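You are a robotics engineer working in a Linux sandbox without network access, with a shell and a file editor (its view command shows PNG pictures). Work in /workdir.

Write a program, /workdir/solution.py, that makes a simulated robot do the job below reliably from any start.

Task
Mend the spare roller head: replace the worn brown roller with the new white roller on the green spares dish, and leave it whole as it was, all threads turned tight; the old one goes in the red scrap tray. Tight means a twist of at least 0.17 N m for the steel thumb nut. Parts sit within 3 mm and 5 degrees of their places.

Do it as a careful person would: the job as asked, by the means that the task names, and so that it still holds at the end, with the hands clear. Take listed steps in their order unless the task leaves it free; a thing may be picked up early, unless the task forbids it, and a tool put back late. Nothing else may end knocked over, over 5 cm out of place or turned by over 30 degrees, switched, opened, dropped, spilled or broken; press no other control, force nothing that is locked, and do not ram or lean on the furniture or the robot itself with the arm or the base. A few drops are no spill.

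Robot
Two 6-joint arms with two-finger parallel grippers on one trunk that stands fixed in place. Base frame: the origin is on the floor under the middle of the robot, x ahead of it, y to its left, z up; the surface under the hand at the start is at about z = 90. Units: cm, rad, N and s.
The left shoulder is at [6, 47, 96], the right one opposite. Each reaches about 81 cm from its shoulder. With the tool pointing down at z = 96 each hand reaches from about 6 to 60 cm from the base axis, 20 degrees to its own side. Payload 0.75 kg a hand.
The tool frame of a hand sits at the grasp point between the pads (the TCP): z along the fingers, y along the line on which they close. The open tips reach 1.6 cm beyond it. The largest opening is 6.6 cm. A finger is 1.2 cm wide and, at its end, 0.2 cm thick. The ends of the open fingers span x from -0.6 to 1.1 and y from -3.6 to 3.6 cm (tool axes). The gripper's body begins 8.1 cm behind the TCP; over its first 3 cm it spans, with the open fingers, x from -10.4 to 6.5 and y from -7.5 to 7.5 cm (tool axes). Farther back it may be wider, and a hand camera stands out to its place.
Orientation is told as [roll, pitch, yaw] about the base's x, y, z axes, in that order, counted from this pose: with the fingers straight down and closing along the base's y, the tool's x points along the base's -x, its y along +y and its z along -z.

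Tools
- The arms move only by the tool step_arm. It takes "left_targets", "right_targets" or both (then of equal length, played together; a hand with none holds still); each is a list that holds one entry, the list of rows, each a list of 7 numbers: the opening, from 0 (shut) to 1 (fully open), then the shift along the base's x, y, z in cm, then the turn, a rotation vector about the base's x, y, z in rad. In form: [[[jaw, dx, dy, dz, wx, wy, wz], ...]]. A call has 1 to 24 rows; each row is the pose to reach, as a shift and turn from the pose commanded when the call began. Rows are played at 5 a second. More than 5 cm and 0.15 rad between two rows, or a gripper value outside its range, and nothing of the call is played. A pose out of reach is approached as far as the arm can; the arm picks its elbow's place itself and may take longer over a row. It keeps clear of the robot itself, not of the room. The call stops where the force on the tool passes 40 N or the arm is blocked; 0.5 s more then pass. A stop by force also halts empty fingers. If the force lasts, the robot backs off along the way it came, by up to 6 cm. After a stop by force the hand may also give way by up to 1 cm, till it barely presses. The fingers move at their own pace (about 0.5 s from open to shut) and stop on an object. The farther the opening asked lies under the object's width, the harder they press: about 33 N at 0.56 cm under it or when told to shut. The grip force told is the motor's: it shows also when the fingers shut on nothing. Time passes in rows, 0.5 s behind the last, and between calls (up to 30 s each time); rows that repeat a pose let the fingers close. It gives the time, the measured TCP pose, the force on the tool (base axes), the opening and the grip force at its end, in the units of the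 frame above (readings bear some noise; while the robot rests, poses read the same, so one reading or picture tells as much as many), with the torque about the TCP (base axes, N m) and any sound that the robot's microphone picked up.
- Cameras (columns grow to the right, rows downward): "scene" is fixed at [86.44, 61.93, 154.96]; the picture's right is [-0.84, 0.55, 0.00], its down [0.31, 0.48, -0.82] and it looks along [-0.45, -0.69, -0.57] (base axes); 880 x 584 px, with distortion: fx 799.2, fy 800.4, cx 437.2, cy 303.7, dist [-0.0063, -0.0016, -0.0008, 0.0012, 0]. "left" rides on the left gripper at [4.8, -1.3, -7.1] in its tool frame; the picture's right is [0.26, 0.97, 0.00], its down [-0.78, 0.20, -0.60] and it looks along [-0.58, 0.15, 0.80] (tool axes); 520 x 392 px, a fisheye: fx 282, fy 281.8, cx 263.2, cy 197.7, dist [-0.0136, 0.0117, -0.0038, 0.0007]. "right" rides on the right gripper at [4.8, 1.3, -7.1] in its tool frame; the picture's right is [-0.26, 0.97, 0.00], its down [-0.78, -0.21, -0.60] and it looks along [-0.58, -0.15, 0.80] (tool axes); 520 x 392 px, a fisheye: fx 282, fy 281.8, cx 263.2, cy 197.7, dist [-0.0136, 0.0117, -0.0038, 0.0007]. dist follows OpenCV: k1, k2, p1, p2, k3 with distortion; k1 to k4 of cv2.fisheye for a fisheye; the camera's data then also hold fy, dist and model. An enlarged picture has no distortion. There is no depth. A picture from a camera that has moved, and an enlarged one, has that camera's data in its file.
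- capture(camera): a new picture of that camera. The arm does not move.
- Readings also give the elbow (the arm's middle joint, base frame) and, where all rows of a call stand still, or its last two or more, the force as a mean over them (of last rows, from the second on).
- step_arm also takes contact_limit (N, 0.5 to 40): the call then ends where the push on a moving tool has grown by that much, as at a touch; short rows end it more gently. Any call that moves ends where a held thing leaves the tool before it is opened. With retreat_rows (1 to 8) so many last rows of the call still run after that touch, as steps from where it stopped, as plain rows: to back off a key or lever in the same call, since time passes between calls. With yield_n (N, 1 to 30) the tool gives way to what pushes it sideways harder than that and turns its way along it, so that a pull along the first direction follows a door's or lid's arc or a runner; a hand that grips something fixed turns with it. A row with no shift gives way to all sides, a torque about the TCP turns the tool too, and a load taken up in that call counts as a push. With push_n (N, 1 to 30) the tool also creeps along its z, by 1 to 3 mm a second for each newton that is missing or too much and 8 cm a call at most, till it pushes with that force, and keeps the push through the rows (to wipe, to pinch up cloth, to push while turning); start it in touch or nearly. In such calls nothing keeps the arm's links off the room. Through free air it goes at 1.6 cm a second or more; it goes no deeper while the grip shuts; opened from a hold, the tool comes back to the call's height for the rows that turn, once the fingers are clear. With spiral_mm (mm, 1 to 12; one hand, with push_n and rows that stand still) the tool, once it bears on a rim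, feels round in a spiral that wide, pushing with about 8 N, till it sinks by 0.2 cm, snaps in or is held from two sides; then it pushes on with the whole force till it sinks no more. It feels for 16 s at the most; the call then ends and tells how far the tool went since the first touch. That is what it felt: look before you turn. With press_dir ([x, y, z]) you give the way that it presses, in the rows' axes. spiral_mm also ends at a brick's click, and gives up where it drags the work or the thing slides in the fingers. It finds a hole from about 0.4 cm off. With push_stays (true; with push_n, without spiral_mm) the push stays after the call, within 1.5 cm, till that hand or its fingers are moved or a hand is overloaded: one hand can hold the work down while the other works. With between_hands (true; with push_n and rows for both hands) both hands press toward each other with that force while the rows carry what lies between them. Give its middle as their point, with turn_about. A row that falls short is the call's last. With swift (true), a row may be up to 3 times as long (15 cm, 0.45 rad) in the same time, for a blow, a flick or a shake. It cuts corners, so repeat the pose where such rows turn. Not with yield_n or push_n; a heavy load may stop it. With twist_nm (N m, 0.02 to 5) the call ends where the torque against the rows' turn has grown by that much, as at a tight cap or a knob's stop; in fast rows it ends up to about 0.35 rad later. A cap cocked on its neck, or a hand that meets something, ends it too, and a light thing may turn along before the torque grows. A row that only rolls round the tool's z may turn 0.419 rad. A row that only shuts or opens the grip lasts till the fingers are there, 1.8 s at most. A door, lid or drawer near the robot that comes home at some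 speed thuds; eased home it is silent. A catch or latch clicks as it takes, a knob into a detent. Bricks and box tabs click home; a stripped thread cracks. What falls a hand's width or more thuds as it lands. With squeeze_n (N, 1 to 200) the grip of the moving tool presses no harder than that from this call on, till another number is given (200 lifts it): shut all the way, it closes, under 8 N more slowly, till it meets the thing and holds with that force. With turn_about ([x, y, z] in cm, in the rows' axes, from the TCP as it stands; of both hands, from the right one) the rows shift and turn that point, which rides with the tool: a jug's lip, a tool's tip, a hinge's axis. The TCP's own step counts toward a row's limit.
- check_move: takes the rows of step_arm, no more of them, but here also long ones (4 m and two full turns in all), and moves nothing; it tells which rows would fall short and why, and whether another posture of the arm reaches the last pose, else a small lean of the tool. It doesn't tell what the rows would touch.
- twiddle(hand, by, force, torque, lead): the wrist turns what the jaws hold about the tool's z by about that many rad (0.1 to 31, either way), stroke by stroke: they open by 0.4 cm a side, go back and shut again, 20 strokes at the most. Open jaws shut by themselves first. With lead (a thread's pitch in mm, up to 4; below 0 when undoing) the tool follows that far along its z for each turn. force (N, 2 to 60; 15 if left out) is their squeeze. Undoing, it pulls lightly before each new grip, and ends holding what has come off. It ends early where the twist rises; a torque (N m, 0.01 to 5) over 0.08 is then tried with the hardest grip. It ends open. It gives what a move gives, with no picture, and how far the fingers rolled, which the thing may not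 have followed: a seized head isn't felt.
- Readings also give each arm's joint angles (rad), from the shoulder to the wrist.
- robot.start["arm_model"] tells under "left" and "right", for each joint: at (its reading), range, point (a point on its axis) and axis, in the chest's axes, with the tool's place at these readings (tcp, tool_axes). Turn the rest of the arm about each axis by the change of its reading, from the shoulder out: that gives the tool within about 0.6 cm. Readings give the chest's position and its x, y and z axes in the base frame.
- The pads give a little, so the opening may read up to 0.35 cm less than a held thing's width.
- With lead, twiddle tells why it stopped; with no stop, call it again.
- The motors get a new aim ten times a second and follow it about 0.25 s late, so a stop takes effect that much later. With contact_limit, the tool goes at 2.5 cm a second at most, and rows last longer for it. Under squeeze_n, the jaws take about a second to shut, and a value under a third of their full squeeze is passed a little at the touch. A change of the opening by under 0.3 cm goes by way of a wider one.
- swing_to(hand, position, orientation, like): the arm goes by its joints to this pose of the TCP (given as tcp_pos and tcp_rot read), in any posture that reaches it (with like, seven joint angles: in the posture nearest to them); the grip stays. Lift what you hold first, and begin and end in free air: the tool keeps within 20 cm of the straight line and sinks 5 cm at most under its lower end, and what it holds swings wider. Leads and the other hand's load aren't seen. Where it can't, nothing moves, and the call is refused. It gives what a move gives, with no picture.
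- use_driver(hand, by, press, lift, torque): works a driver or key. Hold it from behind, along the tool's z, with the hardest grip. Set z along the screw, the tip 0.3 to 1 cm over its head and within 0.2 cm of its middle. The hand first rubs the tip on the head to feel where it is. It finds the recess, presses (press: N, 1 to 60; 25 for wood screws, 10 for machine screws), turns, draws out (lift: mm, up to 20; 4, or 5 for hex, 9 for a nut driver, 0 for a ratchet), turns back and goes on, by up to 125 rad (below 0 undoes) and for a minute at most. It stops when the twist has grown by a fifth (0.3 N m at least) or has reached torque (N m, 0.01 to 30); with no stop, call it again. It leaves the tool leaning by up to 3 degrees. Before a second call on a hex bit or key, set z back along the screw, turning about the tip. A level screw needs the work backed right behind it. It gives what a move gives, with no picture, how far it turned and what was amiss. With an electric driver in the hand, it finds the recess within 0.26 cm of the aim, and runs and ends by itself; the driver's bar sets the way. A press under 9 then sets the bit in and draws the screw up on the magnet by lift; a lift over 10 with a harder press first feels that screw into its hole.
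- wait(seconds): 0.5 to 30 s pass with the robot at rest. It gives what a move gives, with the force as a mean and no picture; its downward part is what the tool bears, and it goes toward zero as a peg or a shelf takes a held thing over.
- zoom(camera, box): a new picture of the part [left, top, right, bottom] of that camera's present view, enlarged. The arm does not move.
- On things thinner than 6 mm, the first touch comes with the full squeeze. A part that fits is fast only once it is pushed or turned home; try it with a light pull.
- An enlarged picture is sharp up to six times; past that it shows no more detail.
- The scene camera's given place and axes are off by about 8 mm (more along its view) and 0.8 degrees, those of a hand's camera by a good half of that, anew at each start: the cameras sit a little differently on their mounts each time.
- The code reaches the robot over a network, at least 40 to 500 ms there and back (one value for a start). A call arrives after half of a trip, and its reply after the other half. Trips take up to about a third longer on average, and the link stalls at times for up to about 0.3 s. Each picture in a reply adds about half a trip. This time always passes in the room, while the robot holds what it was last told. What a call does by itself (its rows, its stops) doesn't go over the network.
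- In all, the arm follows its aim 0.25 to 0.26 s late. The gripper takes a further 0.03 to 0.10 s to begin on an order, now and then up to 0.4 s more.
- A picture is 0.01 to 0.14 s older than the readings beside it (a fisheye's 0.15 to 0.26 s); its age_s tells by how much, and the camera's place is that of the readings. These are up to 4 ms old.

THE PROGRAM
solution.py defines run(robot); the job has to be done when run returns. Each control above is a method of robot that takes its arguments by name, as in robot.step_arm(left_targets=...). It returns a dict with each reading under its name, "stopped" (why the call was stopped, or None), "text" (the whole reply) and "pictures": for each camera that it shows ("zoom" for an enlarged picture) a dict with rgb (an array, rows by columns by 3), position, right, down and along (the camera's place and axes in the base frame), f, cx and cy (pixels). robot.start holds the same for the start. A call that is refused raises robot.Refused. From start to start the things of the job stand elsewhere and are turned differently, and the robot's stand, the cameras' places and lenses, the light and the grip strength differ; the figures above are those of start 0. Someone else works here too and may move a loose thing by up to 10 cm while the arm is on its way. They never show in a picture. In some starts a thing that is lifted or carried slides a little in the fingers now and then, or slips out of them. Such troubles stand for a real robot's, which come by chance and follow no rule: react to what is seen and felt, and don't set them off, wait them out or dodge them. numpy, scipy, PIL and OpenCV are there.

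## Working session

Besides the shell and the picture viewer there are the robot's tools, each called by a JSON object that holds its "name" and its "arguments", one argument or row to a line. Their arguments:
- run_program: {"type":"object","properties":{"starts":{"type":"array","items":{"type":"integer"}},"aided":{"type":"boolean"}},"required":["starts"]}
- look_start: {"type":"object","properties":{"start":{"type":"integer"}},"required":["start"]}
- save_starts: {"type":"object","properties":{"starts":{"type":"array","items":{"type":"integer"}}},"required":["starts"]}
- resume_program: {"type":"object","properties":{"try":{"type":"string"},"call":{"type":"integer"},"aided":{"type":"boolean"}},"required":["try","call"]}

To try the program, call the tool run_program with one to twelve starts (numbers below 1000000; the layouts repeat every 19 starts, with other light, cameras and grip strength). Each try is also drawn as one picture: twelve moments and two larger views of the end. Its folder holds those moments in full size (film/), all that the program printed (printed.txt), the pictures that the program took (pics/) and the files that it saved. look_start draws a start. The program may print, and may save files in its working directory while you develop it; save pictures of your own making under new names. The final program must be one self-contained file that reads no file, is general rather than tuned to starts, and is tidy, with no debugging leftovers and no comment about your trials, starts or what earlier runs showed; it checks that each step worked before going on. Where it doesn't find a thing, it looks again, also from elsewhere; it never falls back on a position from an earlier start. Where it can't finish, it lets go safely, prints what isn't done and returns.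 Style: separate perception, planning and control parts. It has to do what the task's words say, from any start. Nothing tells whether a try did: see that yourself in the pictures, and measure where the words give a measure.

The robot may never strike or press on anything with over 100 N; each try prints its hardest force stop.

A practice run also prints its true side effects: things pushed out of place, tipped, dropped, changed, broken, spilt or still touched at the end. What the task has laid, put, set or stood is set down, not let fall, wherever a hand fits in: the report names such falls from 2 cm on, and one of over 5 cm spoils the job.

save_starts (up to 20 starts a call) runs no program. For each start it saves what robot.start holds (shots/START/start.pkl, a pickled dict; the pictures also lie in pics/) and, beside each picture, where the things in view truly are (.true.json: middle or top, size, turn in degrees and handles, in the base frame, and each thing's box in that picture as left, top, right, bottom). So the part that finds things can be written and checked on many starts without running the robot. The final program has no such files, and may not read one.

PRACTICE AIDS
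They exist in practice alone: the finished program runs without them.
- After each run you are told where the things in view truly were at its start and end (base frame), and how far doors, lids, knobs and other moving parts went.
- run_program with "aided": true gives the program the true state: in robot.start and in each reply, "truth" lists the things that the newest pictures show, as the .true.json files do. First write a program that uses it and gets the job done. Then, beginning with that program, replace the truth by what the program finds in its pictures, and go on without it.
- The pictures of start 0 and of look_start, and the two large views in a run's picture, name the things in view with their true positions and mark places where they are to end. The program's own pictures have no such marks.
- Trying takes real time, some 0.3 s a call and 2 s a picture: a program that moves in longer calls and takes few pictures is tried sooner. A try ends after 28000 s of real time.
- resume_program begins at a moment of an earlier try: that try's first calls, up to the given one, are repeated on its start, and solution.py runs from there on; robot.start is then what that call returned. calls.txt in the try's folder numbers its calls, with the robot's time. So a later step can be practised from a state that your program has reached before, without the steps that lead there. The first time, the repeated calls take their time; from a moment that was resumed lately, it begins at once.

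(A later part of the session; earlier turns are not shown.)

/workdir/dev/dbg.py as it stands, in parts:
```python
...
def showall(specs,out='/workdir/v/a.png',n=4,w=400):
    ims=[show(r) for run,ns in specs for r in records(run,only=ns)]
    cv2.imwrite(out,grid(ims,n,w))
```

{"name": "run_program", "arguments": {
  "starts": [19,20,21,22,23,24,25,26,27,28,29,30],
  "aided": true
}}

```text
start 19: the program ran to its end; ended at 869 s after 395 calls; force stops 0; side effects: none; picture: runs/031_start19/film.png
truly, at the start (base frame, cm): white roller middle [39.2, 1.2, 91.1], turned -51.0 degrees; white roller middle [39.1, 13.2, 94.7], turned -90.0 degrees; white roller middle [39.1, 16.8, 94.7], turned -90.0 degrees; black rotor plate middle [38.0, 15.0, 96.8], turned -90.0 degrees; clear head cover middle [38.0, 15.0, 97.0], turned -90.0 degrees; steel thumb nut middle [38.0, 20.2, 98.2], turned -90.0 degrees; steel thumb nut middle [38.0, 9.8, 98.2], turned -90.0 degrees; worn brown roller middle [35.9, 15.0, 94.7], turned -90.0 degrees; red scrap tray top [34.8, -7.7, 90.4], turned -96.0 degrees; red scrap tray middle [34.8, -7.7, 91.2], turned -96.0 degrees; green spares dish middle [32.5, 2.8, 90.4], turned -85.0 degrees; spare roller head middle [38.0, 15.0, 94.2], turned -90.0 degrees; pump plug middle [50.7, -32.7, 107.0], turned -90.0 degrees; laptop memory module middle [63.6, 9.3, 90.5], turned 72.0 degrees; memory module middle [65.1, 11.0, 90.2], turned -99.0 degrees; memory module middle [68.8, 39.0, 93.3], turned -116.0 degrees
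truly, at the end (base frame, cm): white roller middle [35.9, 15.0, 94.7], turned -23.0 degrees; white roller middle [39.0, 13.2, 94.7], turned -91.0 degrees; white roller middle [39.1, 16.8, 94.7], turned -91.0 degrees; black rotor plate middle [38.0, 15.0, 96.8], turned -91.0 degrees; clear head cover middle [38.0, 14.9, 97.0], turned -91.0 degrees; steel thumb nut middle [38.1, 20.2, 98.2], turned -94.0 degrees; steel thumb nut middle [37.9, 9.8, 98.2], turned -77.0 degrees; worn brown roller middle [34.5, -8.1, 91.5], turned -89.0 degrees; red scrap tray top [34.8, -7.7, 90.4], turned -96.0 degrees; pump plug middle [50.7, -32.7, 107.0], turned -90.0 degrees; spare roller head middle [38.0, 15.0, 94.2], turned -91.0 degrees; red scrap tray middle [34.8, -7.7, 91.2], turned -96.0 degrees; green spares dish middle [32.5, 2.8, 90.4], turned -85.0 degrees

start 20: the program ran to its end; ended at 745 s after 388 calls; force stops 0; side effects: none; picture: runs/031_start20/film.png
truly, at the start (base frame, cm): white roller middle [42.8, 0.3, 91.1], turned 45.0 degrees; white roller middle [34.1, 13.2, 94.7], turned -90.0 degrees; white roller middle [34.1, 16.8, 94.7], turned -90.0 degrees; black rotor plate middle [33.0, 15.0, 96.8], turned -90.0 degrees; clear head cover middle [33.0, 15.0, 97.0], turned -90.0 degrees; steel thumb nut middle [33.0, 20.2, 98.2], turned -90.0 degrees; steel thumb nut middle [33.0, 9.8, 98.2], turned -90.0 degrees; worn brown roller middle [30.9, 15.0, 94.7], turned -90.0 degrees; red scrap tray top [35.2, -10.1, 90.4], turned -76.0 degrees; spare roller head middle [33.0, 15.0, 94.2], turned -90.0 degrees; pump plug middle [45.7, -32.7, 107.0], turned -90.0 degrees; green spares dish middle [31.1, 2.1, 90.4], turned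 -116.0 degrees; red scrap tray middle [35.2, -10.1, 91.2], turned -76.0 degrees; laptop memory module middle [58.6, 9.3, 90.5], turned 72.0 degrees; memory module middle [60.1, 11.0, 90.2], turned -99.0 degrees; memory module middle [63.3, 13.7, 90.1], turned -99.0 degrees
truly, at the end (base frame, cm): white roller middle [30.9, 15.0, 94.7], turned 75.0 degrees; white roller middle [34.0, 13.2, 94.7], turned -90.0 degrees; white roller middle [34.0, 16.8, 94.7], turned -90.0 degrees; black rotor plate middle [33.1, 15.0, 96.8], turned -90.0 degrees; clear head cover middle [33.0, 14.9, 97.0], turned -89.0 degrees; steel thumb nut middle [33.0, 20.2, 98.2], turned -77.0 degrees; steel thumb nut middle [33.0, 9.8, 98.2], turned -80.0 degrees; worn brown roller middle [35.4, -10.0, 91.5], turned -109.0 degrees; red scrap tray top [35.2, -10.1, 90.4], turned -76.0 degrees; pump plug middle [45.7, -32.7, 107.0], turned -90.0 degrees; spare roller head middle [33.0, 15.0, 94.2], turned -90.0 degrees; red scrap tray middle [35.2, -10.1, 91.2], turned -76.0 degrees; green spares dish middle [31.1, 2.1, 90.4], turned -116.0 degrees; memory module middle [63.8, 39.1, 93.3], turned -116.0 degrees; memory module middle [62.9, 42.2, 91.9], turned -116.0 degrees; memory module middle [63.5, 41.0, 91.9], turned -116.0 degrees

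start 21: the program ran to its end; ended at 820 s after 436 calls; force stops 0; side effects: none; picture: runs/031_start21/film.png
truly, at the start (base frame, cm): white roller middle [36.3, 2.5, 91.1], turned -154.0 degrees; white roller middle [34.1, 16.8, 94.7], turned -90.0 degrees; black rotor plate middle [33.0, 15.0, 96.8], turned -90.0 degrees; clear head cover middle [33.0, 15.0, 97.0], turned -90.0 degrees; steel thumb nut middle [33.0, 20.2, 98.2], turned -90.0 degrees; steel thumb nut middle [33.0, 9.8, 98.2], turned -90.0 degrees; worn brown roller middle [30.9, 15.0, 94.7], turned -90.0 degrees; red scrap tray top [42.6, -8.2, 90.4], turned -70.0 degrees; pump plug middle [45.7, -32.7, 107.0], turned -90.0 degrees; spare roller head middle [33.0, 15.0, 94.2], turned -90.0 degrees; green spares dish middle [29.5, 2.5, 90.4], turned -90.0 degrees; laptop memory module middle [58.6, 9.3, 90.5], turned 72.0 degrees; memory module middle [60.1, 11.0, 90.2], turned -99.0 degrees; flow cell middle [66.8, 27.2, 94.3], turned -112.0 degrees; memory module middle [63.8, 39.1, 93.3], turned -116.0 degrees; thin PTFE tubing middle [68.2, 22.3, 97.2]
truly, at the end (base frame, cm): white roller middle [31.0, 14.9, 94.7], turned -113.0 degrees; white roller middle [34.1, 13.2, 94.7], turned -90.0 degrees; black rotor plate middle [33.1, 14.9, 96.8], turned -90.0 degrees; clear head cover middle [33.1, 15.0, 97.0], turned -89.0 degrees; steel thumb nut middle [33.1, 20.2, 98.2], turned -76.0 degrees; steel thumb nut middle [33.1, 9.8, 98.2], turned 68.0 degrees; worn brown roller middle [43.9, -8.0, 91.5], turned -166.0 degrees; red scrap tray top [44.4, -7.1, 90.4], turned -77.0 degrees; pump plug middle [45.7, -32.7, 107.0], turned -90.0 degrees; spare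 roller head middle [33.1, 15.0, 94.2], turned -90.0 degrees; green spares dish middle [29.5, 2.5, 90.4], turned -90.0 degrees; red scrap tray middle [44.4, -7.1, 91.2], turned -77.0 degrees; memory module middle [63.8, 39.1, 93.3], turned -116.0 degrees; memory module middle [62.9, 42.2, 91.9], turned -116.0 degrees

start 22: the program ran to its end; ended at 809 s after 430 calls; force stops 0; side effects: none; picture: runs/031_start22/film.png
truly, at the start (base frame, cm): white roller middle [41.4, -0.9, 91.1], turned 18.0 degrees; white roller middle [44.1, 8.2, 94.7], turned -90.0 degrees; white roller middle [44.1, 11.8, 94.7], turned -90.0 degrees; black rotor plate middle [43.0, 10.0, 96.8], turned -90.0 degrees; clear head cover middle [43.0, 10.0, 97.0], turned -90.0 degrees; steel thumb nut middle [43.0, 15.2, 98.2], turned -90.0 degrees; steel thumb nut middle [43.0, 4.8, 98.2], turned -90.0 degrees; worn brown roller middle [40.9, 10.0, 94.7], turned -90.0 degrees; red scrap tray top [50.6, -6.7, 90.4], turned -119.0 degrees; spare roller head middle [43.0, 10.0, 94.2], turned -90.0 degrees; green spares dish middle [39.1, -8.6, 90.4], turned -91.0 degrees; red scrap tray middle [50.6, -6.7, 91.2], turned -119.0 degrees; pump plug middle [55.7, -37.7, 107.0], turned -90.0 degrees
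truly, at the end (base frame, cm): white roller middle [40.7, 10.1, 94.7], turned -27.0 degrees; white roller middle [43.9, 8.3, 94.7], turned -90.0 degrees; white roller middle [43.8, 11.9, 94.7], turned -90.0 degrees; black rotor plate middle [42.8, 10.1, 96.8], turned -90.0 degrees; clear head cover middle [42.8, 10.1, 97.0], turned -90.0 degrees; steel thumb nut middle [42.8, 15.3, 98.2], turned -75.0 degrees; steel thumb nut middle [42.8, 4.9, 98.2], turned -20.0 degrees; worn brown roller middle [50.8, -6.9, 91.5], turned -109.0 degrees; red scrap tray top [50.6, -6.7, 90.4], turned -119.0 degrees; pump plug middle [55.7, -37.7, 107.0], turned -90.0 degrees; spare roller head middle [42.8, 10.1, 94.2], turned -90.0 degrees; green spares dish middle [39.1, -8.6, 90.4], turned -91.0 degrees; red scrap tray middle [50.6, -6.7, 91.2], turned -119.0 degrees

start 23: the program ran to its end; ended at 761 s after 429 calls; force stops 0; side effects: none; picture: runs/031_start23/film.png
truly, at the start (base frame, cm): white roller middle [49.3, 10.4, 91.1], turned 84.0 degrees; white roller middle [39.1, 6.8, 94.7], turned -90.0 degrees; black rotor plate middle [38.0, 5.0, 96.8], turned -90.0 degrees; clear head cover middle [38.0, 5.0, 97.0], turned -90.0 degrees; steel thumb nut middle [38.0, 10.2, 98.2], turned -90.0 degrees; steel thumb nut middle [38.0, -0.2, 98.2], turned -90.0 degrees; worn brown roller middle [35.9, 5.0, 94.7], turned -90.0 degrees; red scrap tray top [37.4, -17.9, 90.4], turned -90.0 degrees; spare roller head middle [38.0, 5.0, 94.2], turned -90.0 degrees; red scrap tray middle [37.4, -17.9, 91.2], turned -90.0 degrees; green spares dish middle [37.0, -7.7, 90.4], turned -101.0 degrees; pump plug middle [50.7, -42.7, 107.0], turned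 -90.0 degrees
truly, at the end (base frame, cm): white roller middle [35.8, 5.1, 94.7], turned 113.0 degrees; white roller middle [38.9, 3.3, 94.7], turned -89.0 degrees; white roller middle [38.9, 6.9, 94.7], turned -89.0 degrees; black rotor plate middle [37.8, 5.1, 96.8], turned -89.0 degrees; clear head cover middle [37.8, 5.0, 97.0], turned -89.0 degrees; steel thumb nut middle [37.8, 10.3, 98.2], turned -72.0 degrees; steel thumb nut middle [38.0, -0.1, 98.2], turned 3.0 degrees; worn brown roller middle [37.2, -17.4, 91.5], turned -116.0 degrees; red scrap tray top [37.4, -17.9, 90.4], turned -90.0 degrees; pump plug middle [50.7, -42.7, 107.0], turned -90.0 degrees; red scrap tray middle [37.4, -17.9, 91.2], turned -90.0 degrees; green spares dish middle [37.0, -7.7, 90.4], turned -101.0 degrees; spare roller head middle [37.9, 5.1, 94.2], turned -89.0 degrees

start 24: the program ran to its end; ended at 818 s after 448 calls; force stops 0; side effects: none; picture: runs/031_start24/film.png
truly, at the start (base frame, cm): white roller middle [52.9, 7.2, 91.1], turned 156.0 degrees; white roller middle [49.1, 18.2, 94.7], turned -90.0 degrees; white roller middle [49.1, 21.8, 94.7], turned -90.0 degrees; black rotor plate middle [48.0, 20.0, 96.8], turned -90.0 degrees; clear head cover middle [48.0, 20.0, 97.0], turned -90.0 degrees; steel thumb nut middle [48.0, 25.2, 98.2], turned -90.0 degrees; steel thumb nut middle [48.0, 14.8, 98.2], turned -90.0 degrees; worn brown roller middle [45.9, 20.0, 94.7], turned -90.0 degrees; red scrap tray top [50.7, -3.1, 90.4], turned -86.0 degrees; spare roller head middle [48.0, 20.0, 94.2], turned -90.0 degrees; green spares dish middle [45.3, 7.8, 90.4], turned -86.0 degrees; pump plug middle [60.7, -27.7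, 107.0], turned -90.0 degrees; red scrap tray middle [50.7, -3.1, 91.2], turned -86.0 degrees
truly, at the end (base frame, cm): white roller middle [45.9, 20.0, 94.7], turned 168.0 degrees; white roller middle [49.0, 18.2, 94.7], turned -91.0 degrees; white roller middle [49.0, 21.8, 94.7], turned -91.0 degrees; black rotor plate middle [48.0, 20.0, 96.8], turned -91.0 degrees; clear head cover middle [48.0, 19.9, 97.0], turned -90.0 degrees; steel thumb nut middle [48.0, 25.2, 98.2], turned -89.0 degrees; steel thumb nut middle [47.9, 14.8, 98.2], turned -55.0 degrees; worn brown roller middle [49.7, -4.1, 91.5], turned 168.0 degrees; red scrap tray top [50.7, -3.1, 90.4], turned -86.0 degrees; spare roller head middle [48.0, 20.0, 94.2], turned -91.0 degrees; pump plug middle [60.7, -27.7, 107.0], turned -90.0 degrees; green spares dish middle [45.3, 7.8, 90.4], turned -86.0 degrees
truly, parts that move: right reagent cupboard door turns from 0 (shut) to 108 (open) degrees: 0 at the start, 0 to 0 on the way, 0 at the end

start 25: the program ran to its end; ended at 974 s after 421 calls; force stops 0; side effects: none; picture: runs/031_start25/film.png
truly, at the start (base frame, cm): white roller middle [53.4, 11.9, 91.1], turned 167.0 degrees; white roller middle [44.1, 8.2, 94.7], turned -90.0 degrees; white roller middle [44.1, 11.8, 94.7], turned -90.0 degrees; black rotor plate middle [43.0, 10.0, 96.8], turned -90.0 degrees; clear head cover middle [43.0, 10.0, 97.0], turned -90.0 degrees; steel thumb nut middle [43.0, 15.2, 98.2], turned -90.0 degrees; steel thumb nut middle [43.0, 4.8, 98.2], turned -90.0 degrees; red scrap tray top [49.3, -10.1, 90.4], turned -101.0 degrees; green spares dish middle [39.6, -6.2, 90.4], turned -84.0 degrees; spare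 roller head middle [43.0, 10.0, 94.2], turned -90.0 degrees; red scrap tray middle [49.3, -10.1, 91.2], turned -101.0 degrees; pump plug middle [55.7, -37.7, 107.0], turned -90.0 degrees
truly, at the end (base frame, cm): white roller middle [40.9, 10.0, 94.7], turned -116.0 degrees; white roller middle [44.0, 8.2, 94.7], turned -90.0 degrees; white roller middle [44.0, 11.8, 94.7], turned -90.0 degrees; black rotor plate middle [43.0, 10.0, 96.8], turned -90.0 degrees; clear head cover middle [43.0, 9.9, 97.0], turned -89.0 degrees; steel thumb nut middle [42.9, 15.2, 98.2], turned -76.0 degrees; steel thumb nut middle [42.9, 4.8, 98.2], turned -39.0 degrees; worn brown roller middle [48.6, -9.3, 91.5], turned 164.0 degrees; red scrap tray top [49.3, -10.1, 90.4], turned -101.0 degrees; pump plug middle [55.7, -37.7, 107.0], turned -90.0 degrees; spare roller head middle [42.9, 10.0, 94.2], turned -90.0 degrees; green spares dish middle [39.6, -6.2, 90.4], turned -84.0 degrees; red scrap tray middle [49.3, -10.1, 91.2], turned -101.0 degrees

start 26: the program ran to its end; ended at 744 s after 390 calls; force stops 0; side effects: none; picture: runs/031_start26/film.png
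truly, at the start (base frame, cm): white roller middle [33.5, -13.2, 91.1], turned 141.0 degrees; white roller middle [39.1, 6.8, 94.7], turned -90.0 degrees; black rotor plate middle [38.0, 5.0, 96.8], turned -90.0 degrees; clear head cover middle [38.0, 5.0, 97.0], turned -90.0 degrees; steel thumb nut middle [38.0, 10.2, 98.2], turned -90.0 degrees; steel thumb nut middle [38.0, -0.2, 98.2], turned -90.0 degrees; worn brown roller middle [35.9, 5.0, 94.7], turned -90.0 degrees; red scrap tray top [44.3, -7.6, 90.4], turned 171.0 degrees; green spares dish middle [34.5, -7.5, 90.4], turned -90.0 degrees; spare roller head middle [38.0, 5.0, 94.2], turned -90.0 degrees; red scrap tray middle [44.3, -7.6, 91.2], turned 171.0 degrees; pump plug middle [50.7, -42.7, 107.0], turned -90.0 degrees; laptop memory module middle [63.6, -0.7, 90.5], turned 72.0 degrees
truly, at the end (base frame, cm): white roller middle [35.8, 5.0, 94.7], turned 124.0 degrees; white roller middle [39.0, 3.3, 94.7], turned -89.0 degrees; white roller middle [38.9, 6.9, 94.7], turned -89.0 degrees; black rotor plate middle [37.9, 5.1, 96.8], turned -89.0 degrees; clear head cover middle [37.8, 5.0, 97.0], turned -89.0 degrees; steel thumb nut middle [37.8, 10.3, 98.2], turned 11.0 degrees; steel thumb nut middle [38.0, -0.1, 98.2], turned 1.0 degrees; worn brown roller middle [44.6, -7.6, 91.5], turned -41.0 degrees; red scrap tray top [44.3, -7.6, 90.4], turned 171.0 degrees; pump plug middle [50.7, -42.7, 107.0], turned -90.0 degrees; green spares dish middle [34.5, -7.5, 90.4], turned -90.0 degrees; spare roller head middle [37.9, 5.1, 94.2], turned -89.0 degrees; red scrap tray middle [44.3, -7.6, 91.2], turned 171.0 degrees

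start 27: the program ran to its end; ended at 557 s after 309 calls; force stops 6, the hardest at 54 N; side effects: none; picture: runs/031_start27/film.png
truly, at the start (base frame, cm): white roller middle [56.1, 19.2, 91.1], turned -111.0 degrees; white roller middle [44.1, 11.8, 94.7], turned -90.0 degrees; black rotor plate middle [43.0, 10.0, 96.8], turned -90.0 degrees; clear head cover middle [43.0, 10.0, 97.0], turned -90.0 degrees; steel thumb nut middle [43.0, 15.2, 98.2], turned -90.0 degrees; steel thumb nut middle [43.0, 4.8, 98.2], turned -90.0 degrees; red scrap tray top [42.8, -13.9, 90.4], turned -55.0 degrees; red scrap tray middle [42.8, -13.9, 91.2], turned -55.0 degrees; green spares dish middle [44.0, -2.1, 90.4], turned -90.0 degrees; spare roller head middle [43.0, 10.0, 94.2], turned -90.0 degrees; pump plug middle [55.7, -37.7, 107.0], turned -90.0 degrees
truly, at the end (base frame, cm): white roller middle [56.1, 19.2, 91.1], turned -111.0 degrees; white roller middle [43.8, 8.3, 94.7], turned -91.0 degrees; white roller middle [43.8, 11.9, 94.7], turned -91.0 degrees; black rotor plate middle [42.7, 10.2, 96.8], turned -91.0 degrees; clear head cover middle [42.6, 10.2, 98.0], turned -93.0 degrees; steel thumb nut middle [42.9, 25.1, 90.8], turned -37.0 degrees; steel thumb nut middle [47.1, 22.0, 91.2], turned -76.0 degrees; worn brown roller middle [40.7, 10.2, 94.7], turned -91.0 degrees; red scrap tray top [42.8, -13.9, 90.4], turned -55.0 degrees; pump plug middle [55.7, -37.7, 107.0], turned -90.0 degrees; red scrap tray middle [42.8, -13.9, 91.2], turned -55.0 degrees; spare roller head middle [42.7, 10.1, 94.2], turned -91.0 degrees; green spares dish middle [44.0, -2.1, 90.4], turned -90.0 degrees
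gave up 2 the left arm was stopped in row 2 (left hand): the force on the tool passed its limit at 40 N (the readings are from after the stop); the commanded pose is now the measured one

start 28: the program ran to its end; ended at 944 s after 453 calls; force stops 0; side effects: none; picture: runs/031_start28/film.png
truly, at the start (base frame, cm): white roller middle [42.6, 24.7, 91.1], turned -114.0 degrees; black rotor plate middle [48.0, 15.0, 96.8], turned -90.0 degrees; clear head cover middle [48.0, 15.0, 97.0], turned -90.0 degrees; steel thumb nut middle [48.0, 20.2, 98.2], turned -90.0 degrees; steel thumb nut middle [48.0, 9.8, 98.2], turned -90.0 degrees; worn brown roller middle [45.9, 15.0, 94.7], turned -90.0 degrees; red scrap tray top [49.9, -11.2, 90.4], turned -110.0 degrees; spare roller head middle [48.0, 15.0, 94.2], turned -90.0 degrees; green spares dish middle [46.5, 3.3, 90.4], turned -97.0 degrees; pump plug middle [60.7, -32.7, 107.0], turned -90.0 degrees; red scrap tray middle [49.9, -11.2, 91.2], turned -110.0 degrees
truly, at the end (base frame, cm): white roller middle [45.7, 15.1, 94.7], turned -83.0 degrees; white roller middle [48.8, 13.2, 94.7], turned -91.0 degrees; black rotor plate middle [47.8, 15.0, 96.8], turned -91.0 degrees; clear head cover middle [47.8, 15.0, 97.0], turned -91.0 degrees; steel thumb nut middle [47.9, 20.2, 98.2], turned -67.0 degrees; steel thumb nut middle [47.8, 9.8, 98.2], turned -19.0 degrees; worn brown roller middle [50.1, -11.0, 91.5], turned 142.0 degrees; red scrap tray top [49.9, -11.2, 90.4], turned -110.0 degrees; pump plug middle [60.7, -32.7, 107.0], turned -90.0 degrees; spare roller head middle [47.8, 15.0, 94.2], turned -91.0 degrees; red scrap tray middle [49.9, -11.2, 91.2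], turned -110.0 degrees; green spares dish middle [46.5, 3.3, 90.4], turned -97.0 degrees
truly, parts that move: right reagent cupboard door turns from 0 (shut) to 108 (open) degrees: 0 at the start, 0 to 0 on the way, 0 at the end

start 29: the program ran to its end; ended at 789 s after 419 calls; force stops 0; side effects: none; picture: runs/031_start29/film.png
truly, at the start (base frame, cm): white roller middle [48.5, 3.3, 91.1], turned 56.0 degrees; white roller middle [34.1, 3.2, 94.7], turned -90.0 degrees; white roller middle [34.1, 6.8, 94.7], turned -90.0 degrees; black rotor plate middle [33.0, 5.0, 96.8], turned -90.0 degrees; clear head cover middle [33.0, 5.0, 97.0], turned -90.0 degrees; steel thumb nut middle [33.0, 10.2, 98.2], turned -90.0 degrees; steel thumb nut middle [33.0, -0.2, 98.2], turned -90.0 degrees; worn brown roller middle [30.9, 5.0, 94.7], turned -90.0 degrees; red scrap tray top [42.1, -9.5, 90.4], turned -101.0 degrees; green spares dish middle [27.7, -12.0, 90.4], turned -89.0 degrees; spare roller head middle [33.0, 5.0, 94.2], turned -90.0 degrees; red scrap tray middle [42.1, -9.5, 91.2], turned -101.0 degrees; pump plug middle [45.7, -42.7, 107.0], turned -90.0 degrees; laptop memory module middle [58.6, -0.7, 90.5], turned 72.0 degrees; memory module middle [60.1, 1.0, 90.2], turned -99.0 degrees
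truly, at the end (base frame, cm): white roller middle [30.9, 5.0, 94.7], turned 70.0 degrees; white roller middle [34.1, 3.2, 94.7], turned -90.0 degrees; white roller middle [34.1, 6.8, 94.7], turned -90.0 degrees; black rotor plate middle [33.0, 5.0, 96.8], turned -90.0 degrees; clear head cover middle [33.0, 5.0, 97.0], turned -90.0 degrees; steel thumb nut middle [33.0, 10.2, 98.2], turned -56.0 degrees; steel thumb nut middle [33.0, -0.2, 98.2], turned -20.0 degrees; worn brown roller middle [41.9, -9.7, 91.5], turned -127.0 degrees; red scrap tray top [42.1, -9.5, 90.4], turned -101.0 degrees; pump plug middle [45.7, -42.7, 107.0], turned -90.0 degrees; green spares dish middle [27.7, -12.0, 90.4], turned -89.0 degrees; spare roller head middle [33.0, 5.0, 94.2], turned -90.0 degrees; red scrap tray middle [42.1, -9.5, 91.2], turned -101.0 degrees; memory module middle [62.9, 32.2, 91.9], turned -116.0 degrees; memory module middle [63.8, 29.1, 93.3], turned -116.0 degrees; memory module middle [63.5, 31.0, 91.9], turned -116.0 degrees

start 30: the program ran to its end; ended at 836 s after 439 calls; force stops 0; side effects: none; picture: runs/031_start30/film.png
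truly, at the start (base frame, cm): white roller middle [59.6, 25.3, 91.1], turned -25.0 degrees; white roller middle [49.1, 13.2, 94.7], turned -90.0 degrees; white roller middle [49.1, 16.8, 94.7], turned -90.0 degrees; black rotor plate middle [48.0, 15.0, 96.8], turned -90.0 degrees; clear head cover middle [48.0, 15.0, 97.0], turned -90.0 degrees; steel thumb nut middle [48.0, 20.2, 98.2], turned -90.0 degrees; steel thumb nut middle [48.0, 9.8, 98.2], turned -90.0 degrees; red scrap tray top [52.5, -10.4, 90.4], turned -64.0 degrees; spare roller head middle [48.0, 15.0, 94.2], turned -90.0 degrees; pump plug middle [60.7, -32.7, 107.0], turned -90.0 degrees; green spares dish middle [53.1, 1.5, 90.4], turned -111.0 degrees
truly, at the end (base frame, cm): white roller middle [46.0, 15.0, 94.7], turned -23.0 degrees; white roller middle [49.1, 13.2, 94.7], turned -90.0 degrees; white roller middle [49.1, 16.8, 94.7], turned -89.0 degrees; black rotor plate middle [48.0, 15.0, 96.8], turned -90.0 degrees; clear head cover middle [48.1, 14.9, 97.0], turned -89.0 degrees; steel thumb nut middle [48.0, 20.2, 98.2], turned -65.0 degrees; steel thumb nut middle [48.1, 9.8, 98.2], turned 20.0 degrees; worn brown roller middle [53.1, -9.7, 91.5], turned -151.0 degrees; red scrap tray top [52.5, -10.4, 90.4], turned -64.0 degrees; pump plug middle [60.7, -32.7, 107.0], turned -90.0 degrees; spare roller head middle [48.0, 15.0, 94.2], turned -89.0 degrees; red scrap tray middle [52.5, -10.4, 91.2], turned -64.0 degrees
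```

```bash
cd /workdir/runs; for s in 19 20 21 22 23 24 25 26 27 28 29 30; do echo "== $s: $(grep -h 'twist' 031_start$s/log.txt | awk '{printf "%s ",$2}')"; grep -h "SETBACK\|SOUND" 031_start$s/log.txt | cut -c1-135; done; grep -v "^      s " 031_start27/log.txt | sed -n '/STEP 2/,$p' | grep -v "  grip \|stroke" | head -60 | cut -c1-250
```

```text
== 19: 0.398 0.400 
== 20: 0.421 0.389 
== 21: 0.500 0.330 
SETBACK the thumb nut is not where it was | call 298 t 517 real 1044
SETBACK the worn roller has toppled | call 431 t 808 real 1607
== 22: 0.502 0.350 
SETBACK the worn roller is not where it was | call 192 t 364 real 756
== 23: 0.510 0.320 
== 24: 0.268 0.400 
SETBACK the left arm was stopped in row 8 (left hand): the held thing left the tool; the commanded pose is now the measured one | call 
SETBACK the cover slipped out of the fingers | call 155 t 300 real 658
SETBACK the rotor plate is not where it was | call 275 t 466 real 973
== 25: 0.254 0.428 
SETBACK the roller head is not where it was | call 308 t 672 real 1208
== 26: 0.373 0.510 
SETBACK the thumb nut is not where it was | call 328 t 598 real 1182
== 27: 
   SOUND 124 ['heard: thud']
SETBACK the left arm was stopped in row 11 (left hand): the held thing left the tool; the commanded pose is now the measured one | call
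SETBACK the fingers missed the thumb nut | call 250 t 454 real 945
SETBACK the left arm was stopped in row 4 (left hand): the force on the tool passed its limit at 48 N (the readings are from after the 
SETBACK the left arm was stopped in row 3 (left hand): the force on the tool passed its limit at 54 N (the readings are from after the 
SETBACK the left arm was stopped in row 5 (left hand): the force on the tool passed its limit at 46 N (the readings are from after the 
SETBACK the left arm was stopped in row 3 (left hand): the force on the tool passed its limit at 51 N (the readings are from after the 
SETBACK the left arm was stopped in row 4 (left hand): the force on the tool passed its limit at 49 N (the readings are from after the 
SETBACK the left arm was stopped in row 2 (left hand): the force on the tool passed its limit at 40 N (the readings are from after the 
== 28: 0.338 0.380 
== 29: 0.288 0.430 
SETBACK the left arm was stopped in row 18 (left hand): the held thing left the tool; the commanded pose is now the measured one | call
== 30: 0.457 0.441 
STEP 2 take the thumb nut off | call 78 t 159 real 354
   head sup 0.56 807 [0.135 0.121 0.098] [-0.005  0.014  1.329] True #12
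   seat thumb nut sup 0.60 196 [-0.008  0.018 -0.013 -0.001  0.004  0.   ] [194.5 184.  182.5] #13
   lifted [-0.003  0.092  1.25 ] of 1.20 [-6.1  6.3 -5. ] 2.37
   load thumb nut sup 0.58 165 [-0.403  0.043  0.004 -0.022  0.024  0.   ] 2.37 #14
   spot cost 1.21 [49.2 22.8 90. ]
   release cost 0.15 roll -0.05 tilt 0.00
   low route [[0.0, 1.2000000476837158], [16.0, 1.100000023841858], [17.0, 0.699999988079071], [19.0, -2.799999952316284]]
   SOUND 124 ['heard: thud']
   STOP 124 stopped in row 11 (left hand): the held thing left the tool; the commanded pose is now the measured one
   truth#124 roller(56.1,19.2,91.1)/-111/0 roller(43.8,8.3,94.7)/-90/0 roller(43.8,12.0,94.7)/-90/0 plate(42.8,10.2,96.8)/-90/0 cover(42.7,10.2,97.0)/-90/0 nut(42.9,25.1,90.8)/-37/0 nut(59.1,13.8,90.8)/155/180 brown(40.6,10.2,94.7)/-90/0 head(42.7,10
SETBACK the left arm was stopped in row 11 (left hand): the held thing left the tool; the commanded pose is now the measured one | call 124 t 270 real 570
   head sup 0.52 1155 [-0.322 -0.028 -0.046] [-0.301 -0.081 -1.755] True #15
   seat thumb nut sup 0.09 109 [ 0.029  0.057  0.47  -0.001  0.    -0.   ] [144. 143. 130.] #16
      fit same 0.28 244
      fit resting 0.26 251 tilt 1.56
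      fit leaning 0.49 265 tilt 1.68 z 89.92
   part thumb nut sup 0.49 265 tilt 1.68 [31.28  -8.527 91.233] [-0.029  0.207  0.114  3.046 -0.095 -0.187] [67. 63. 58.] #18
      fit same 0.10 244
      fit resting 0.10 214 tilt 1.57
      fit leaning 0.46 256 tilt 1.69 z 89.76
   part thumb nut sup 0.46 256 tilt 1.69 [31.658  3.233 91.069] [-0.046  0.209  0.001  3.054 -0.113 -0.196] [65. 61. 56.] #19
      fit same 0.56 249
      fit resting 0.20 246 tilt 1.57
      fit leaning 0.61 271 tilt 2.47 z 97.53
   part thumb nut sup 0.56 249 tilt 0.67 [50.163 13.28  99.873] [ 0.418  0.098 -0.418 -0.054  0.007 -0.073] [192. 173. 145.] #21
      fit same 0.34 248
      fit resting 0.12 243 tilt 1.57
      fit leaning 0.48 231 tilt 1.72 z 91.56
   part thumb nut sup 0.48 231 tilt 1.72 [37.877  8.454 92.889] [ 0.092  0.46  -0.735 -0.331 -0.053 -0.015] [80. 76. 65.] #22
      fit same 0.19 249
      fit resting 0.13 250 tilt 1.57
      fit leaning 0.25 243 tilt 1.37 z 95.05
   part thumb nut sup 0.19 249 tilt 1.77 [37.367 11.15  96.236] [-0.367  0.295  0.101 -0.332  0.015 -0.118] [88. 81. 70.] #23
   head sup 0.47 1294 [ 0.029  0.026 -0.019] [0.18  0.178 0.367] False #24
   seat thumb nut sup 0.07 189 [ 0.002 -0.033  0.271 -0.     0.     0.   ] [254. 254. 254.] #25
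      fit same 0.34 206
      fit resting 0.42 83 tilt 1.57
      fit leaning 0.35 222 tilt 1.57 z 91.23
   part thumb nut sup 0.34 206 tilt 1.57 [38.161  9.54  92.06 ] [ 0.055  0.617  0.567  3.028 -0.113 -0.013] [84. 74. 60.] #27
      fit same 0.51 214
      fit resting 0.56 259 tilt 3.14
      fit leaning 0.63 258 tilt 3.13 z 90.55
   part thumb nut sup 0.56 259 tilt 3.14 [59.212 13.489 91.158] [ 0.146  0.168  1.858  3.137 -0.041  0.011] [147.  138.5 134.5] #28
      fit same 0.53 85
      fit resting 0.52 85 tilt 1.56
      fit leaning 0.89 85 tilt 1.51 z 89.96
   part thumb nut sup 0.89 85 tilt 1.51 [39.247  6.597 91.197] [ 1.24  -0.119 -0.076  2.975 -0.196  0.095] [49. 53. 56.] #29
      fit same 0.45 272
      fit resting 0.15 251 tilt 1.57
      fit leaning 0.50 272 tilt 1.75 z 89.41
   part thumb nut sup 0.45 272 tilt 1.75 [43.972  2.027 91.402] [-0.324  0.16  -0.612 -0.005 -0.233  0.069] [146. 135. 123.] #31
      fit same 0.60 203
      fit resting 0.18 165 tilt 1.57
      fit leaning 0.67 204 tilt 1.99 z 93.96
   part thumb nut sup 0.60 203 tilt 1.99 [45.867  5.19  94.943] [-0.288  0.159  0.466 -2.638  0.081 -1.162] [103. 107. 108.] #32
      fit same 0.43 251
      fit resting 0.11 193 tilt 0.00
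      fit leaning 0.45 250 tilt 1.74 z 96.48
   part thumb nut sup 0.43 251 tilt 1.74 [35.062 10.17  97.481] [-0.096  0.532  0.595  2.947 -0.131 -0.504] [160. 144. 118.] #33
```

View /workdir/runs/031_start27/film.png

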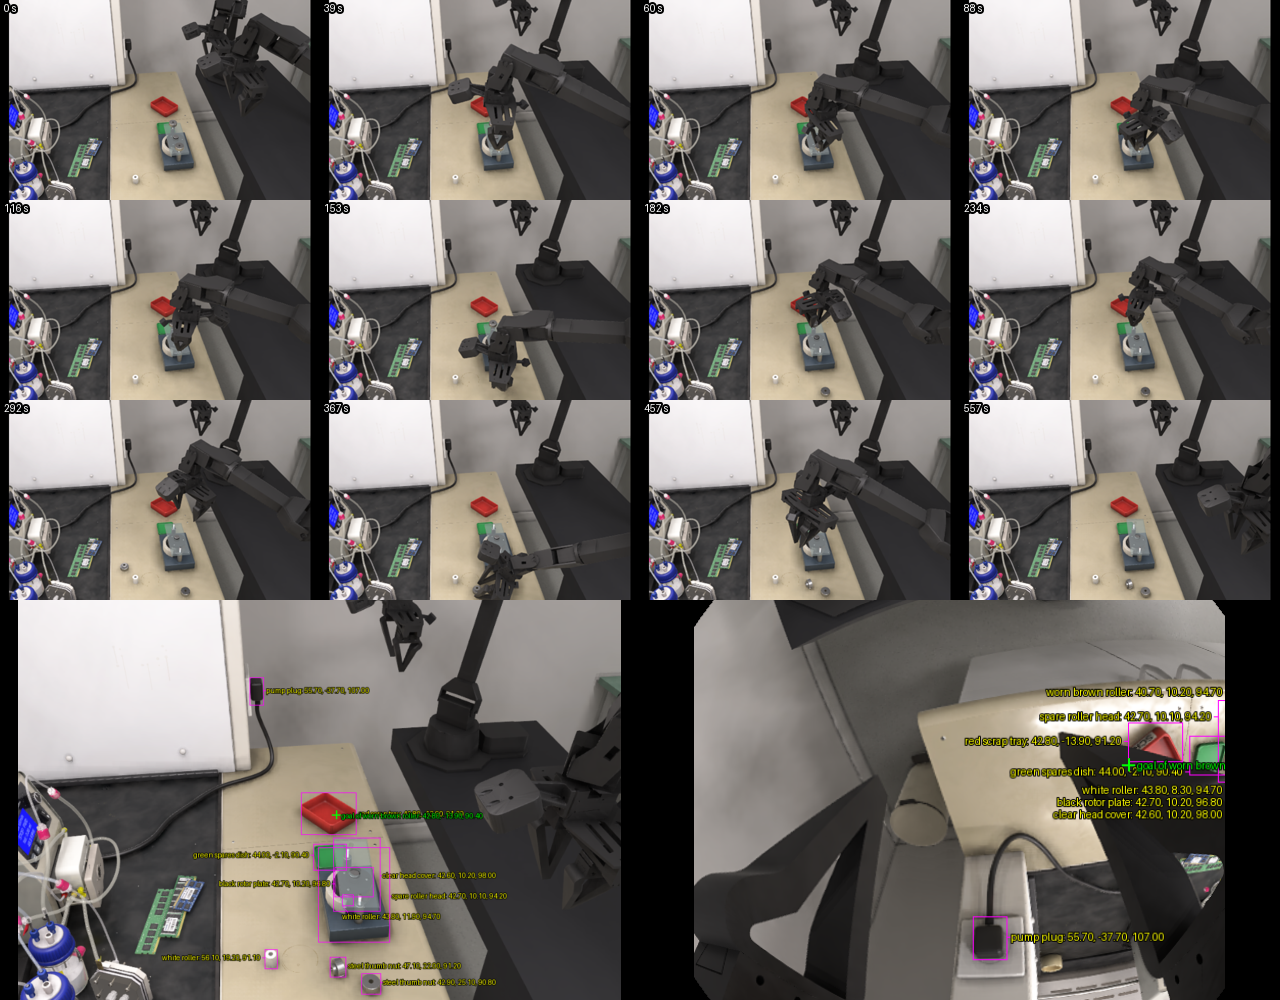

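```bash
cd /workdir/runs; grep -v "^      s \|      fit " 031_start27/log.txt | sed -n '/#33/,$p' | grep -v "  grip \|stroke" | grep -v "part thumb nut sup 0.[0-4]" | sed 's/roller([^)]*)[-0-9/]* //g; s/plate([^)]*)[-0-9/]* //g' | head -75 | cut -c1-210
```

```text
   part thumb nut sup 0.65 269 tilt 3.14 [59.73  13.914 90.738] [ 0.519  0.424 -0.42   0.002  0.001  0.   ] [226.  212.  208.5] #35
   grasp thumb nut left cost 11.00 roll -0.12 lean 0.79 crowd 0.77 strain 0.81
   part thumb nut sup 0.67 245 tilt 3.13 [59.58  14.054 90.84 ] [-0.157  0.137  0.103  0.004 -0.008  0.   ] [105.5  95.   86.5] #36
   gripped thumb nut 2.34 33.5
   lifted [-0.122 -0.065  0.942] of 1.00 [ 0.4  0.2 -3.4] 2.34
   load thumb nut sup 0.62 187 [ 0.383  0.019  0.038 -0.011 -0.016  0.   ] 2.34 #37
   spot cost 0.77 [51.6 23.6 90. ]
   release cost 10.49 roll 0.06 tilt 3.14
   low route [[0.0, 4.099999904632568], [1.0, 4.300000190734863], [2.0, 6.300000190734863], [4.0, 6.300000190734863], [5.0, 7.099999904632568], [8.0, 7.099999904632568], [9.0, 5.099999904632568], [10.0, 4.19999
   vivid 12 0
   load thumb nut sup 0.63 195 [-0.034 -0.023  0.188 -0.009  0.017 -0.   ] 2.33 #38
   went 0.29
   went -0.02
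   down [ 0.377 -0.288 -0.007 -0.003 -0.007 -0.   ]
   part thumb nut sup 0.66 247 tilt 3.13 [51.947 23.286 90.695] [-0.036 -0.03  -0.099  0.009 -0.002  0.   ] [122. 112. 109.] #39
   grasp thumb nut left cost 11.13 roll 0.00 lean 0.79 crowd 0.89 strain 0.79
   part thumb nut sup 0.66 246 tilt 3.12 [51.634 23.39  90.88 ] [-0.318  0.098  0.186  0.007 -0.006  0.   ] [118.  106.5  95. ] #40
   gripped thumb nut 2.34 33.4
   lifted [0.124 0.129 1.286] of 1.00 [ 0.5  0.1 -2.8] 2.34
   load thumb nut sup 0.63 185 [ 0.112  0.367  0.127  0.001 -0.004 -0.   ] 2.34 #41
   spot cost 0.05 [51.2 23.6 90. ]
   release cost 10.45 roll 0.00 tilt 3.14
   vivid 13 0
   load thumb nut sup 0.62 184 [ 0.007  0.009  0.005  0.     0.002 -0.   ] 2.34 #42
   went 0.17
   down [ 0.116 -0.105 -0.013 -0.007  0.003  0.006]
   part thumb nut sup 0.63 246 tilt 3.13 [51.198 23.623 90.819] [-0.121  0.123  0.032  0.014 -0.007 -0.   ] [112.5 101.5  93.5] #43
   grasp thumb nut left cost 10.89 roll 0.12 lean 0.79 crowd 0.63 strain 0.81
   part thumb nut sup 0.65 245 tilt 3.13 [51.166 23.636 90.868] [-0.033  0.015  0.049 -0.002 -0.001 -0.   ] [102.5  94.   86. ] #44
   gripped thumb nut 2.34 33.1
   lifted [-0.056  0.057  1.353] of 1.00 [ 1.4  0.3 -2.6] 2.34
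   load thumb nut sup 0.65 188 [ 0.295  0.103  0.098  0.001 -0.001 -0.   ] 2.34 #45
   spot cost 0.04 [50.8 24.  90. ]
   release cost 10.43 roll 0.12 tilt 3.14
   vivid 16 0
   load thumb nut sup 0.64 188 [ 0.006  0.002  0.002 -0.     0.002 -0.   ] 2.34 #46
   went 0.30
   went 0.00
   down [ 0.301 -0.442 -0.011  0.001 -0.002 -0.002]
   part thumb nut sup 0.60 247 tilt 3.13 [50.824 23.624 90.885] [-0.288  0.061  0.096  0.005 -0.011 -0.   ] [105.5  98.   92. ] #47
   grasp thumb nut left cost 10.79 roll 0.14 lean 0.80 crowd 0.51 strain 0.82
   part thumb nut sup 0.64 246 tilt 3.13 [50.895 23.603 90.84 ] [ 0.073 -0.019 -0.045 -0.003  0.002 -0.   ] [110. 100.  92.] #48
   gripped thumb nut 2.35 33.0
   lifted [0.217 0.086 1.033] of 1.00 [-0.1  0.7 -3. ] 2.35
   load thumb nut sup 0.63 193 [-0.012  0.471  0.034  0.027  0.003  0.   ] 2.35 #49
   spot cost 0.05 [50.4 23.6 90. ]
   release cost 10.45 roll -0.12 tilt 3.14
   vivid 28 0
   load thumb nut sup 0.60 194 [-0.016 -0.011  0.026  0.005  0.002 -0.   ] 2.35 #50
   went 0.35
   went 0.03
   down [ 0.244 -0.282 -0.051  0.002 -0.01  -0.013]
   part thumb nut sup 0.67 245 tilt 3.13 [50.692 23.309 90.698] [ 0.045 -0.014 -0.051  0.005  0.005  0.   ] [106.   96.5  88.5] #51
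   grasp thumb nut left cost 11.12 roll -0.05 lean 0.79 crowd 0.87 strain 0.79
   part thumb nut sup 0.64 247 tilt 3.13 [50.47  23.416 90.826] [-0.223  0.108  0.128 -0.002 -0.002 -0.   ] [104.  94.  88.] #52
   gripped thumb nut 2.32 33.3
   lifted [-0.098 -0.026  1.021] of 1.00 [-0.8  0.4 -3.4] 2.32
   load thumb nut sup 0.61 190 [ 0.253 -0.089  0.088  0.003 -0.006  0.   ] 2.32 #53
   spot cost 0.03 [50. 24. 90.]
   release cost 7.73 roll 0.98 tilt 1.57
   low route [[0.0, 1.2000000476837158], [5.0, 1.600000023841858], [12.0, 1.399999976158142], [13.0, 2.200000047683716], [14.0, 2.200000047683716]]
   vivid 20 0
   load thumb nut sup 0.52 192 [ 0.057  0.014  0.021  0.002 -0.003 -0.001] 2.32 #54
   went 0.35
   went -0.01
   down [ 0.174 -0.149  0.079 -0.031 -0.012 -0.016]
   part thumb nut sup 0.54 247 tilt 1.56 [50.709 23.009 91.26 ] [ 0.541 -0.852 -0.053 -0.002  0.003  0.002] [99.5 93.  85. ] #55
   grasp thumb nut left cost 6.01 roll -2.13 lean 0.19 crowd 0.00 strain 0.51
   part thumb nut sup 0.55 251 tilt 1.57 [51.173 23.183 91.246] [ 0.466  0.171 -0.009  0.003 -0.005 -0.003] [91. 82. 69.] #56
   gripped thumb nut 0.0 24.0
   truth#250 cover(42.7,10.2,97.0)/-90/0 nut(42.9,25.1,90.8)/-37/0 nut(47.1,22.0,91.2)/-76/90 brown(40.6,10.2,94.7)/-90/0 head(42.7,10.2,94.2)/-90/0
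SETBACK the fingers missed the thumb nut | call 250 t 454 real 945
   part thumb nut sup 0.55 233 tilt 1.43 [46.675  0.704 91.228] [-0.244  0.538 -0.039  2.842 -0.135  0.208] [ 54.5 121.   67. ] #58
   part thumb nut sup 0.52 244 tilt 1.58 [47.568 22.463 91.184] [ 1.016  0.326  1.139  0.57  -1.483 -0.249] [138. 130. 125.] #59
   part thumb nut sup 0.57 241 tilt 1.59 [47.771 22.353 91.271] [ 1.22   0.233  1.267  0.655 -1.464 -0.326] [125. 118. 108.] #61
```

```bash
cd /workdir/runs; grep -v "^      s \|      fit " 031_start27/log.txt | sed -n '/#61/,$p' | grep -v "part thumb nut sup 0.[0-4]" | sed 's/roller([^)]*)[-0-9/]* //g; s/plate([^)]*)[-0-9/]* //g; s/brown([^)]*)[-0-9/]* //g' | head -24 | cut -c1-210; sed -n '/#55/,/call 250/p' 031_start27/log.txt | cut -c1-150; cd ../dev; python3 - <<'E'
exec(open('dbg.py').read())
showall([('031_start27',[21,29,32,35,55,56,59,61,62,63,64,65])],n=6,w=300)
E
```

```text
   part thumb nut sup 0.57 241 tilt 1.59 [47.771 22.353 91.271] [ 1.22   0.233  1.267  0.655 -1.464 -0.326] [125. 118. 108.] #61
   part thumb nut sup 0.63 240 tilt 1.59 [47.688 22.293 91.273] [-0.082 -0.067  0.    -0.022 -0.002 -0.009] [133. 121. 106.] #62
   grasp thumb nut left cost 6.85 roll 0.75 lean 0.71 crowd 2.50 strain 0.82
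   part thumb nut sup 0.61 196 tilt 1.60 [47.845 22.398 91.164] [ 0.155  0.118 -0.105  0.001 -0.005  0.015] [116. 104.  85.] #63
   STOP 267 stopped in row 4 (left hand): the force on the tool passed its limit at 48 N (the readings are from after the stop); the commanded pose is now the mea
   truth#267 cover(42.7,10.1,97.1)/-91/4 nut(42.9,25.1,90.8)/-37/0 nut(47.1,22.0,91.2)/-76/90 head(42.7,10.2,94.2)/-90/0
SETBACK the left arm was stopped in row 4 (left hand): the force on the tool passed its limit at 48 N (the readings are from after the stop); the commanded pose is now the measured one | call 267 t 494 real 102
   grasp thumb nut left cost 6.94 roll 0.76 lean 0.71 crowd 2.58 strain 0.83
   part thumb nut sup 0.58 197 tilt 1.60 [47.866 22.373 91.215] [ 0.025 -0.046  0.052  0.001 -0.    -0.026] [125. 111.  91.] #64
   STOP 274 stopped in row 3 (left hand): the force on the tool passed its limit at 54 N (the readings are from after the stop); the commanded pose is now the mea
   truth#274 cover(42.7,10.2,98.0)/-91/12 nut(42.9,25.1,90.8)/-37/0 nut(47.1,22.0,91.2)/-76/90 head(42.7,10.1,94.2)/-90/0
SETBACK the left arm was stopped in row 3 (left hand): the force on the tool passed its limit at 54 N (the readings are from after the stop); the commanded pose is now the measured one | call 274 t 504 real 104
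   grasp thumb nut left cost 6.84 roll 0.73 lean 0.71 crowd 2.48 strain 0.82
   part thumb nut sup 0.61 196 tilt 1.60 [47.884 22.395 91.205] [ 0.014  0.04  -0.007  0.    -0.004  0.023] [106.  95.  77.] #65
   STOP 283 stopped in row 5 (left hand): the force on the tool passed its limit at 46 N (the readings are from after the stop); the commanded pose is now the mea
   truth#283 cover(42.5,10.2,98.1)/-94/12 nut(42.9,25.1,90.8)/-37/0 nut(47.1,22.0,91.2)/-76/90 head(42.7,10.1,94.2)/-90/0
SETBACK the left arm was stopped in row 5 (left hand): the force on the tool passed its limit at 46 N (the readings are from after the stop); the commanded pose is now the measured one | call 283 t 519 real 107
   grasp thumb nut left cost 6.91 roll 0.76 lean 0.72 crowd 2.54 strain 0.83
   part thumb nut sup 0.59 196 tilt 1.60 [47.859 22.383 91.225] [-0.021 -0.032  0.019  0.     0.002 -0.026] [122. 108.  89.] #66
   STOP 290 stopped in row 3 (left hand): the force on the tool passed its limit at 51 N (the readings are from after the stop); the commanded pose is now the mea
   truth#290 cover(42.6,10.2,98.1)/-92/13 nut(42.9,25.1,90.8)/-37/0 nut(47.1,22.0,91.2)/-76/90 head(42.7,10.1,94.2)/-91/0
SETBACK the left arm was stopped in row 3 (left hand): the force on the tool passed its limit at 51 N (the readings are from after the stop); the commanded pose is now the measured one | call 290 t 528 real 109
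   grasp thumb nut left cost 6.84 roll 0.73 lean 0.72 crowd 2.48 strain 0.83
   part thumb nut sup 0.58 197 tilt 1.60 [47.829 22.398 91.24 ] [-0.029  0.012  0.014 -0.     0.001 -0.003] [118. 106.  87.] #67
   part thumb nut sup 0.54 247 tilt 1.56 [50.709 23.009 91.26 ] [ 0.541 -0.852 -0.053 -0.002  0.003  0.002] [99.5 93.  85. ] #55
   grasp thumb nut left cost 6.01 roll -2.13 lean 0.19 crowd 0.00 strain 0.51
      fit same 0.55 251
      fit resting 0.55 252 tilt 1.57
      fit leaning 0.57 209 tilt 1.62 z 90.00
   part thumb nut sup 0.55 251 tilt 1.57 [51.173 23.183 91.246] [ 0.466  0.171 -0.009  0.003 -0.005 -0.003] [91. 82. 69.] #56
      s [-3.691 -2.273  2.345] [-20.022 -19.917  23.916] j2 0.32 [-27.599  11.852] [12.34  10.275]
      s [ 0.855 -0.59   1.052] [-0.514 -1.692  0.024] j2 1.29 [-18.763  -7.658] [12.335 10.23 ]
      s [-0.085 -0.158  0.159] [-0.301 -0.044 -0.08 ] j2 1.25 [-21.123  -7.677] [12.205 10.231]
      s [-0.055 -0.063  0.1  ] [ 0.161  0.18  -0.077] j2 1.30 [-19.945 -12.126] [12.218 10.082]
   gripped thumb nut 0.0 24.0
   truth#250 roller(56.1,19.2,91.1)/-111/0 roller(43.8,8.3,94.7)/-90/0 roller(43.8,12.0,94.7)/-90/0 plate(42.8,10.2,96.8)/-90/0 cover(42.7,10.2,97.0)/
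SETBACK the fingers missed the thumb nut | call 250 t 454 real 945
```

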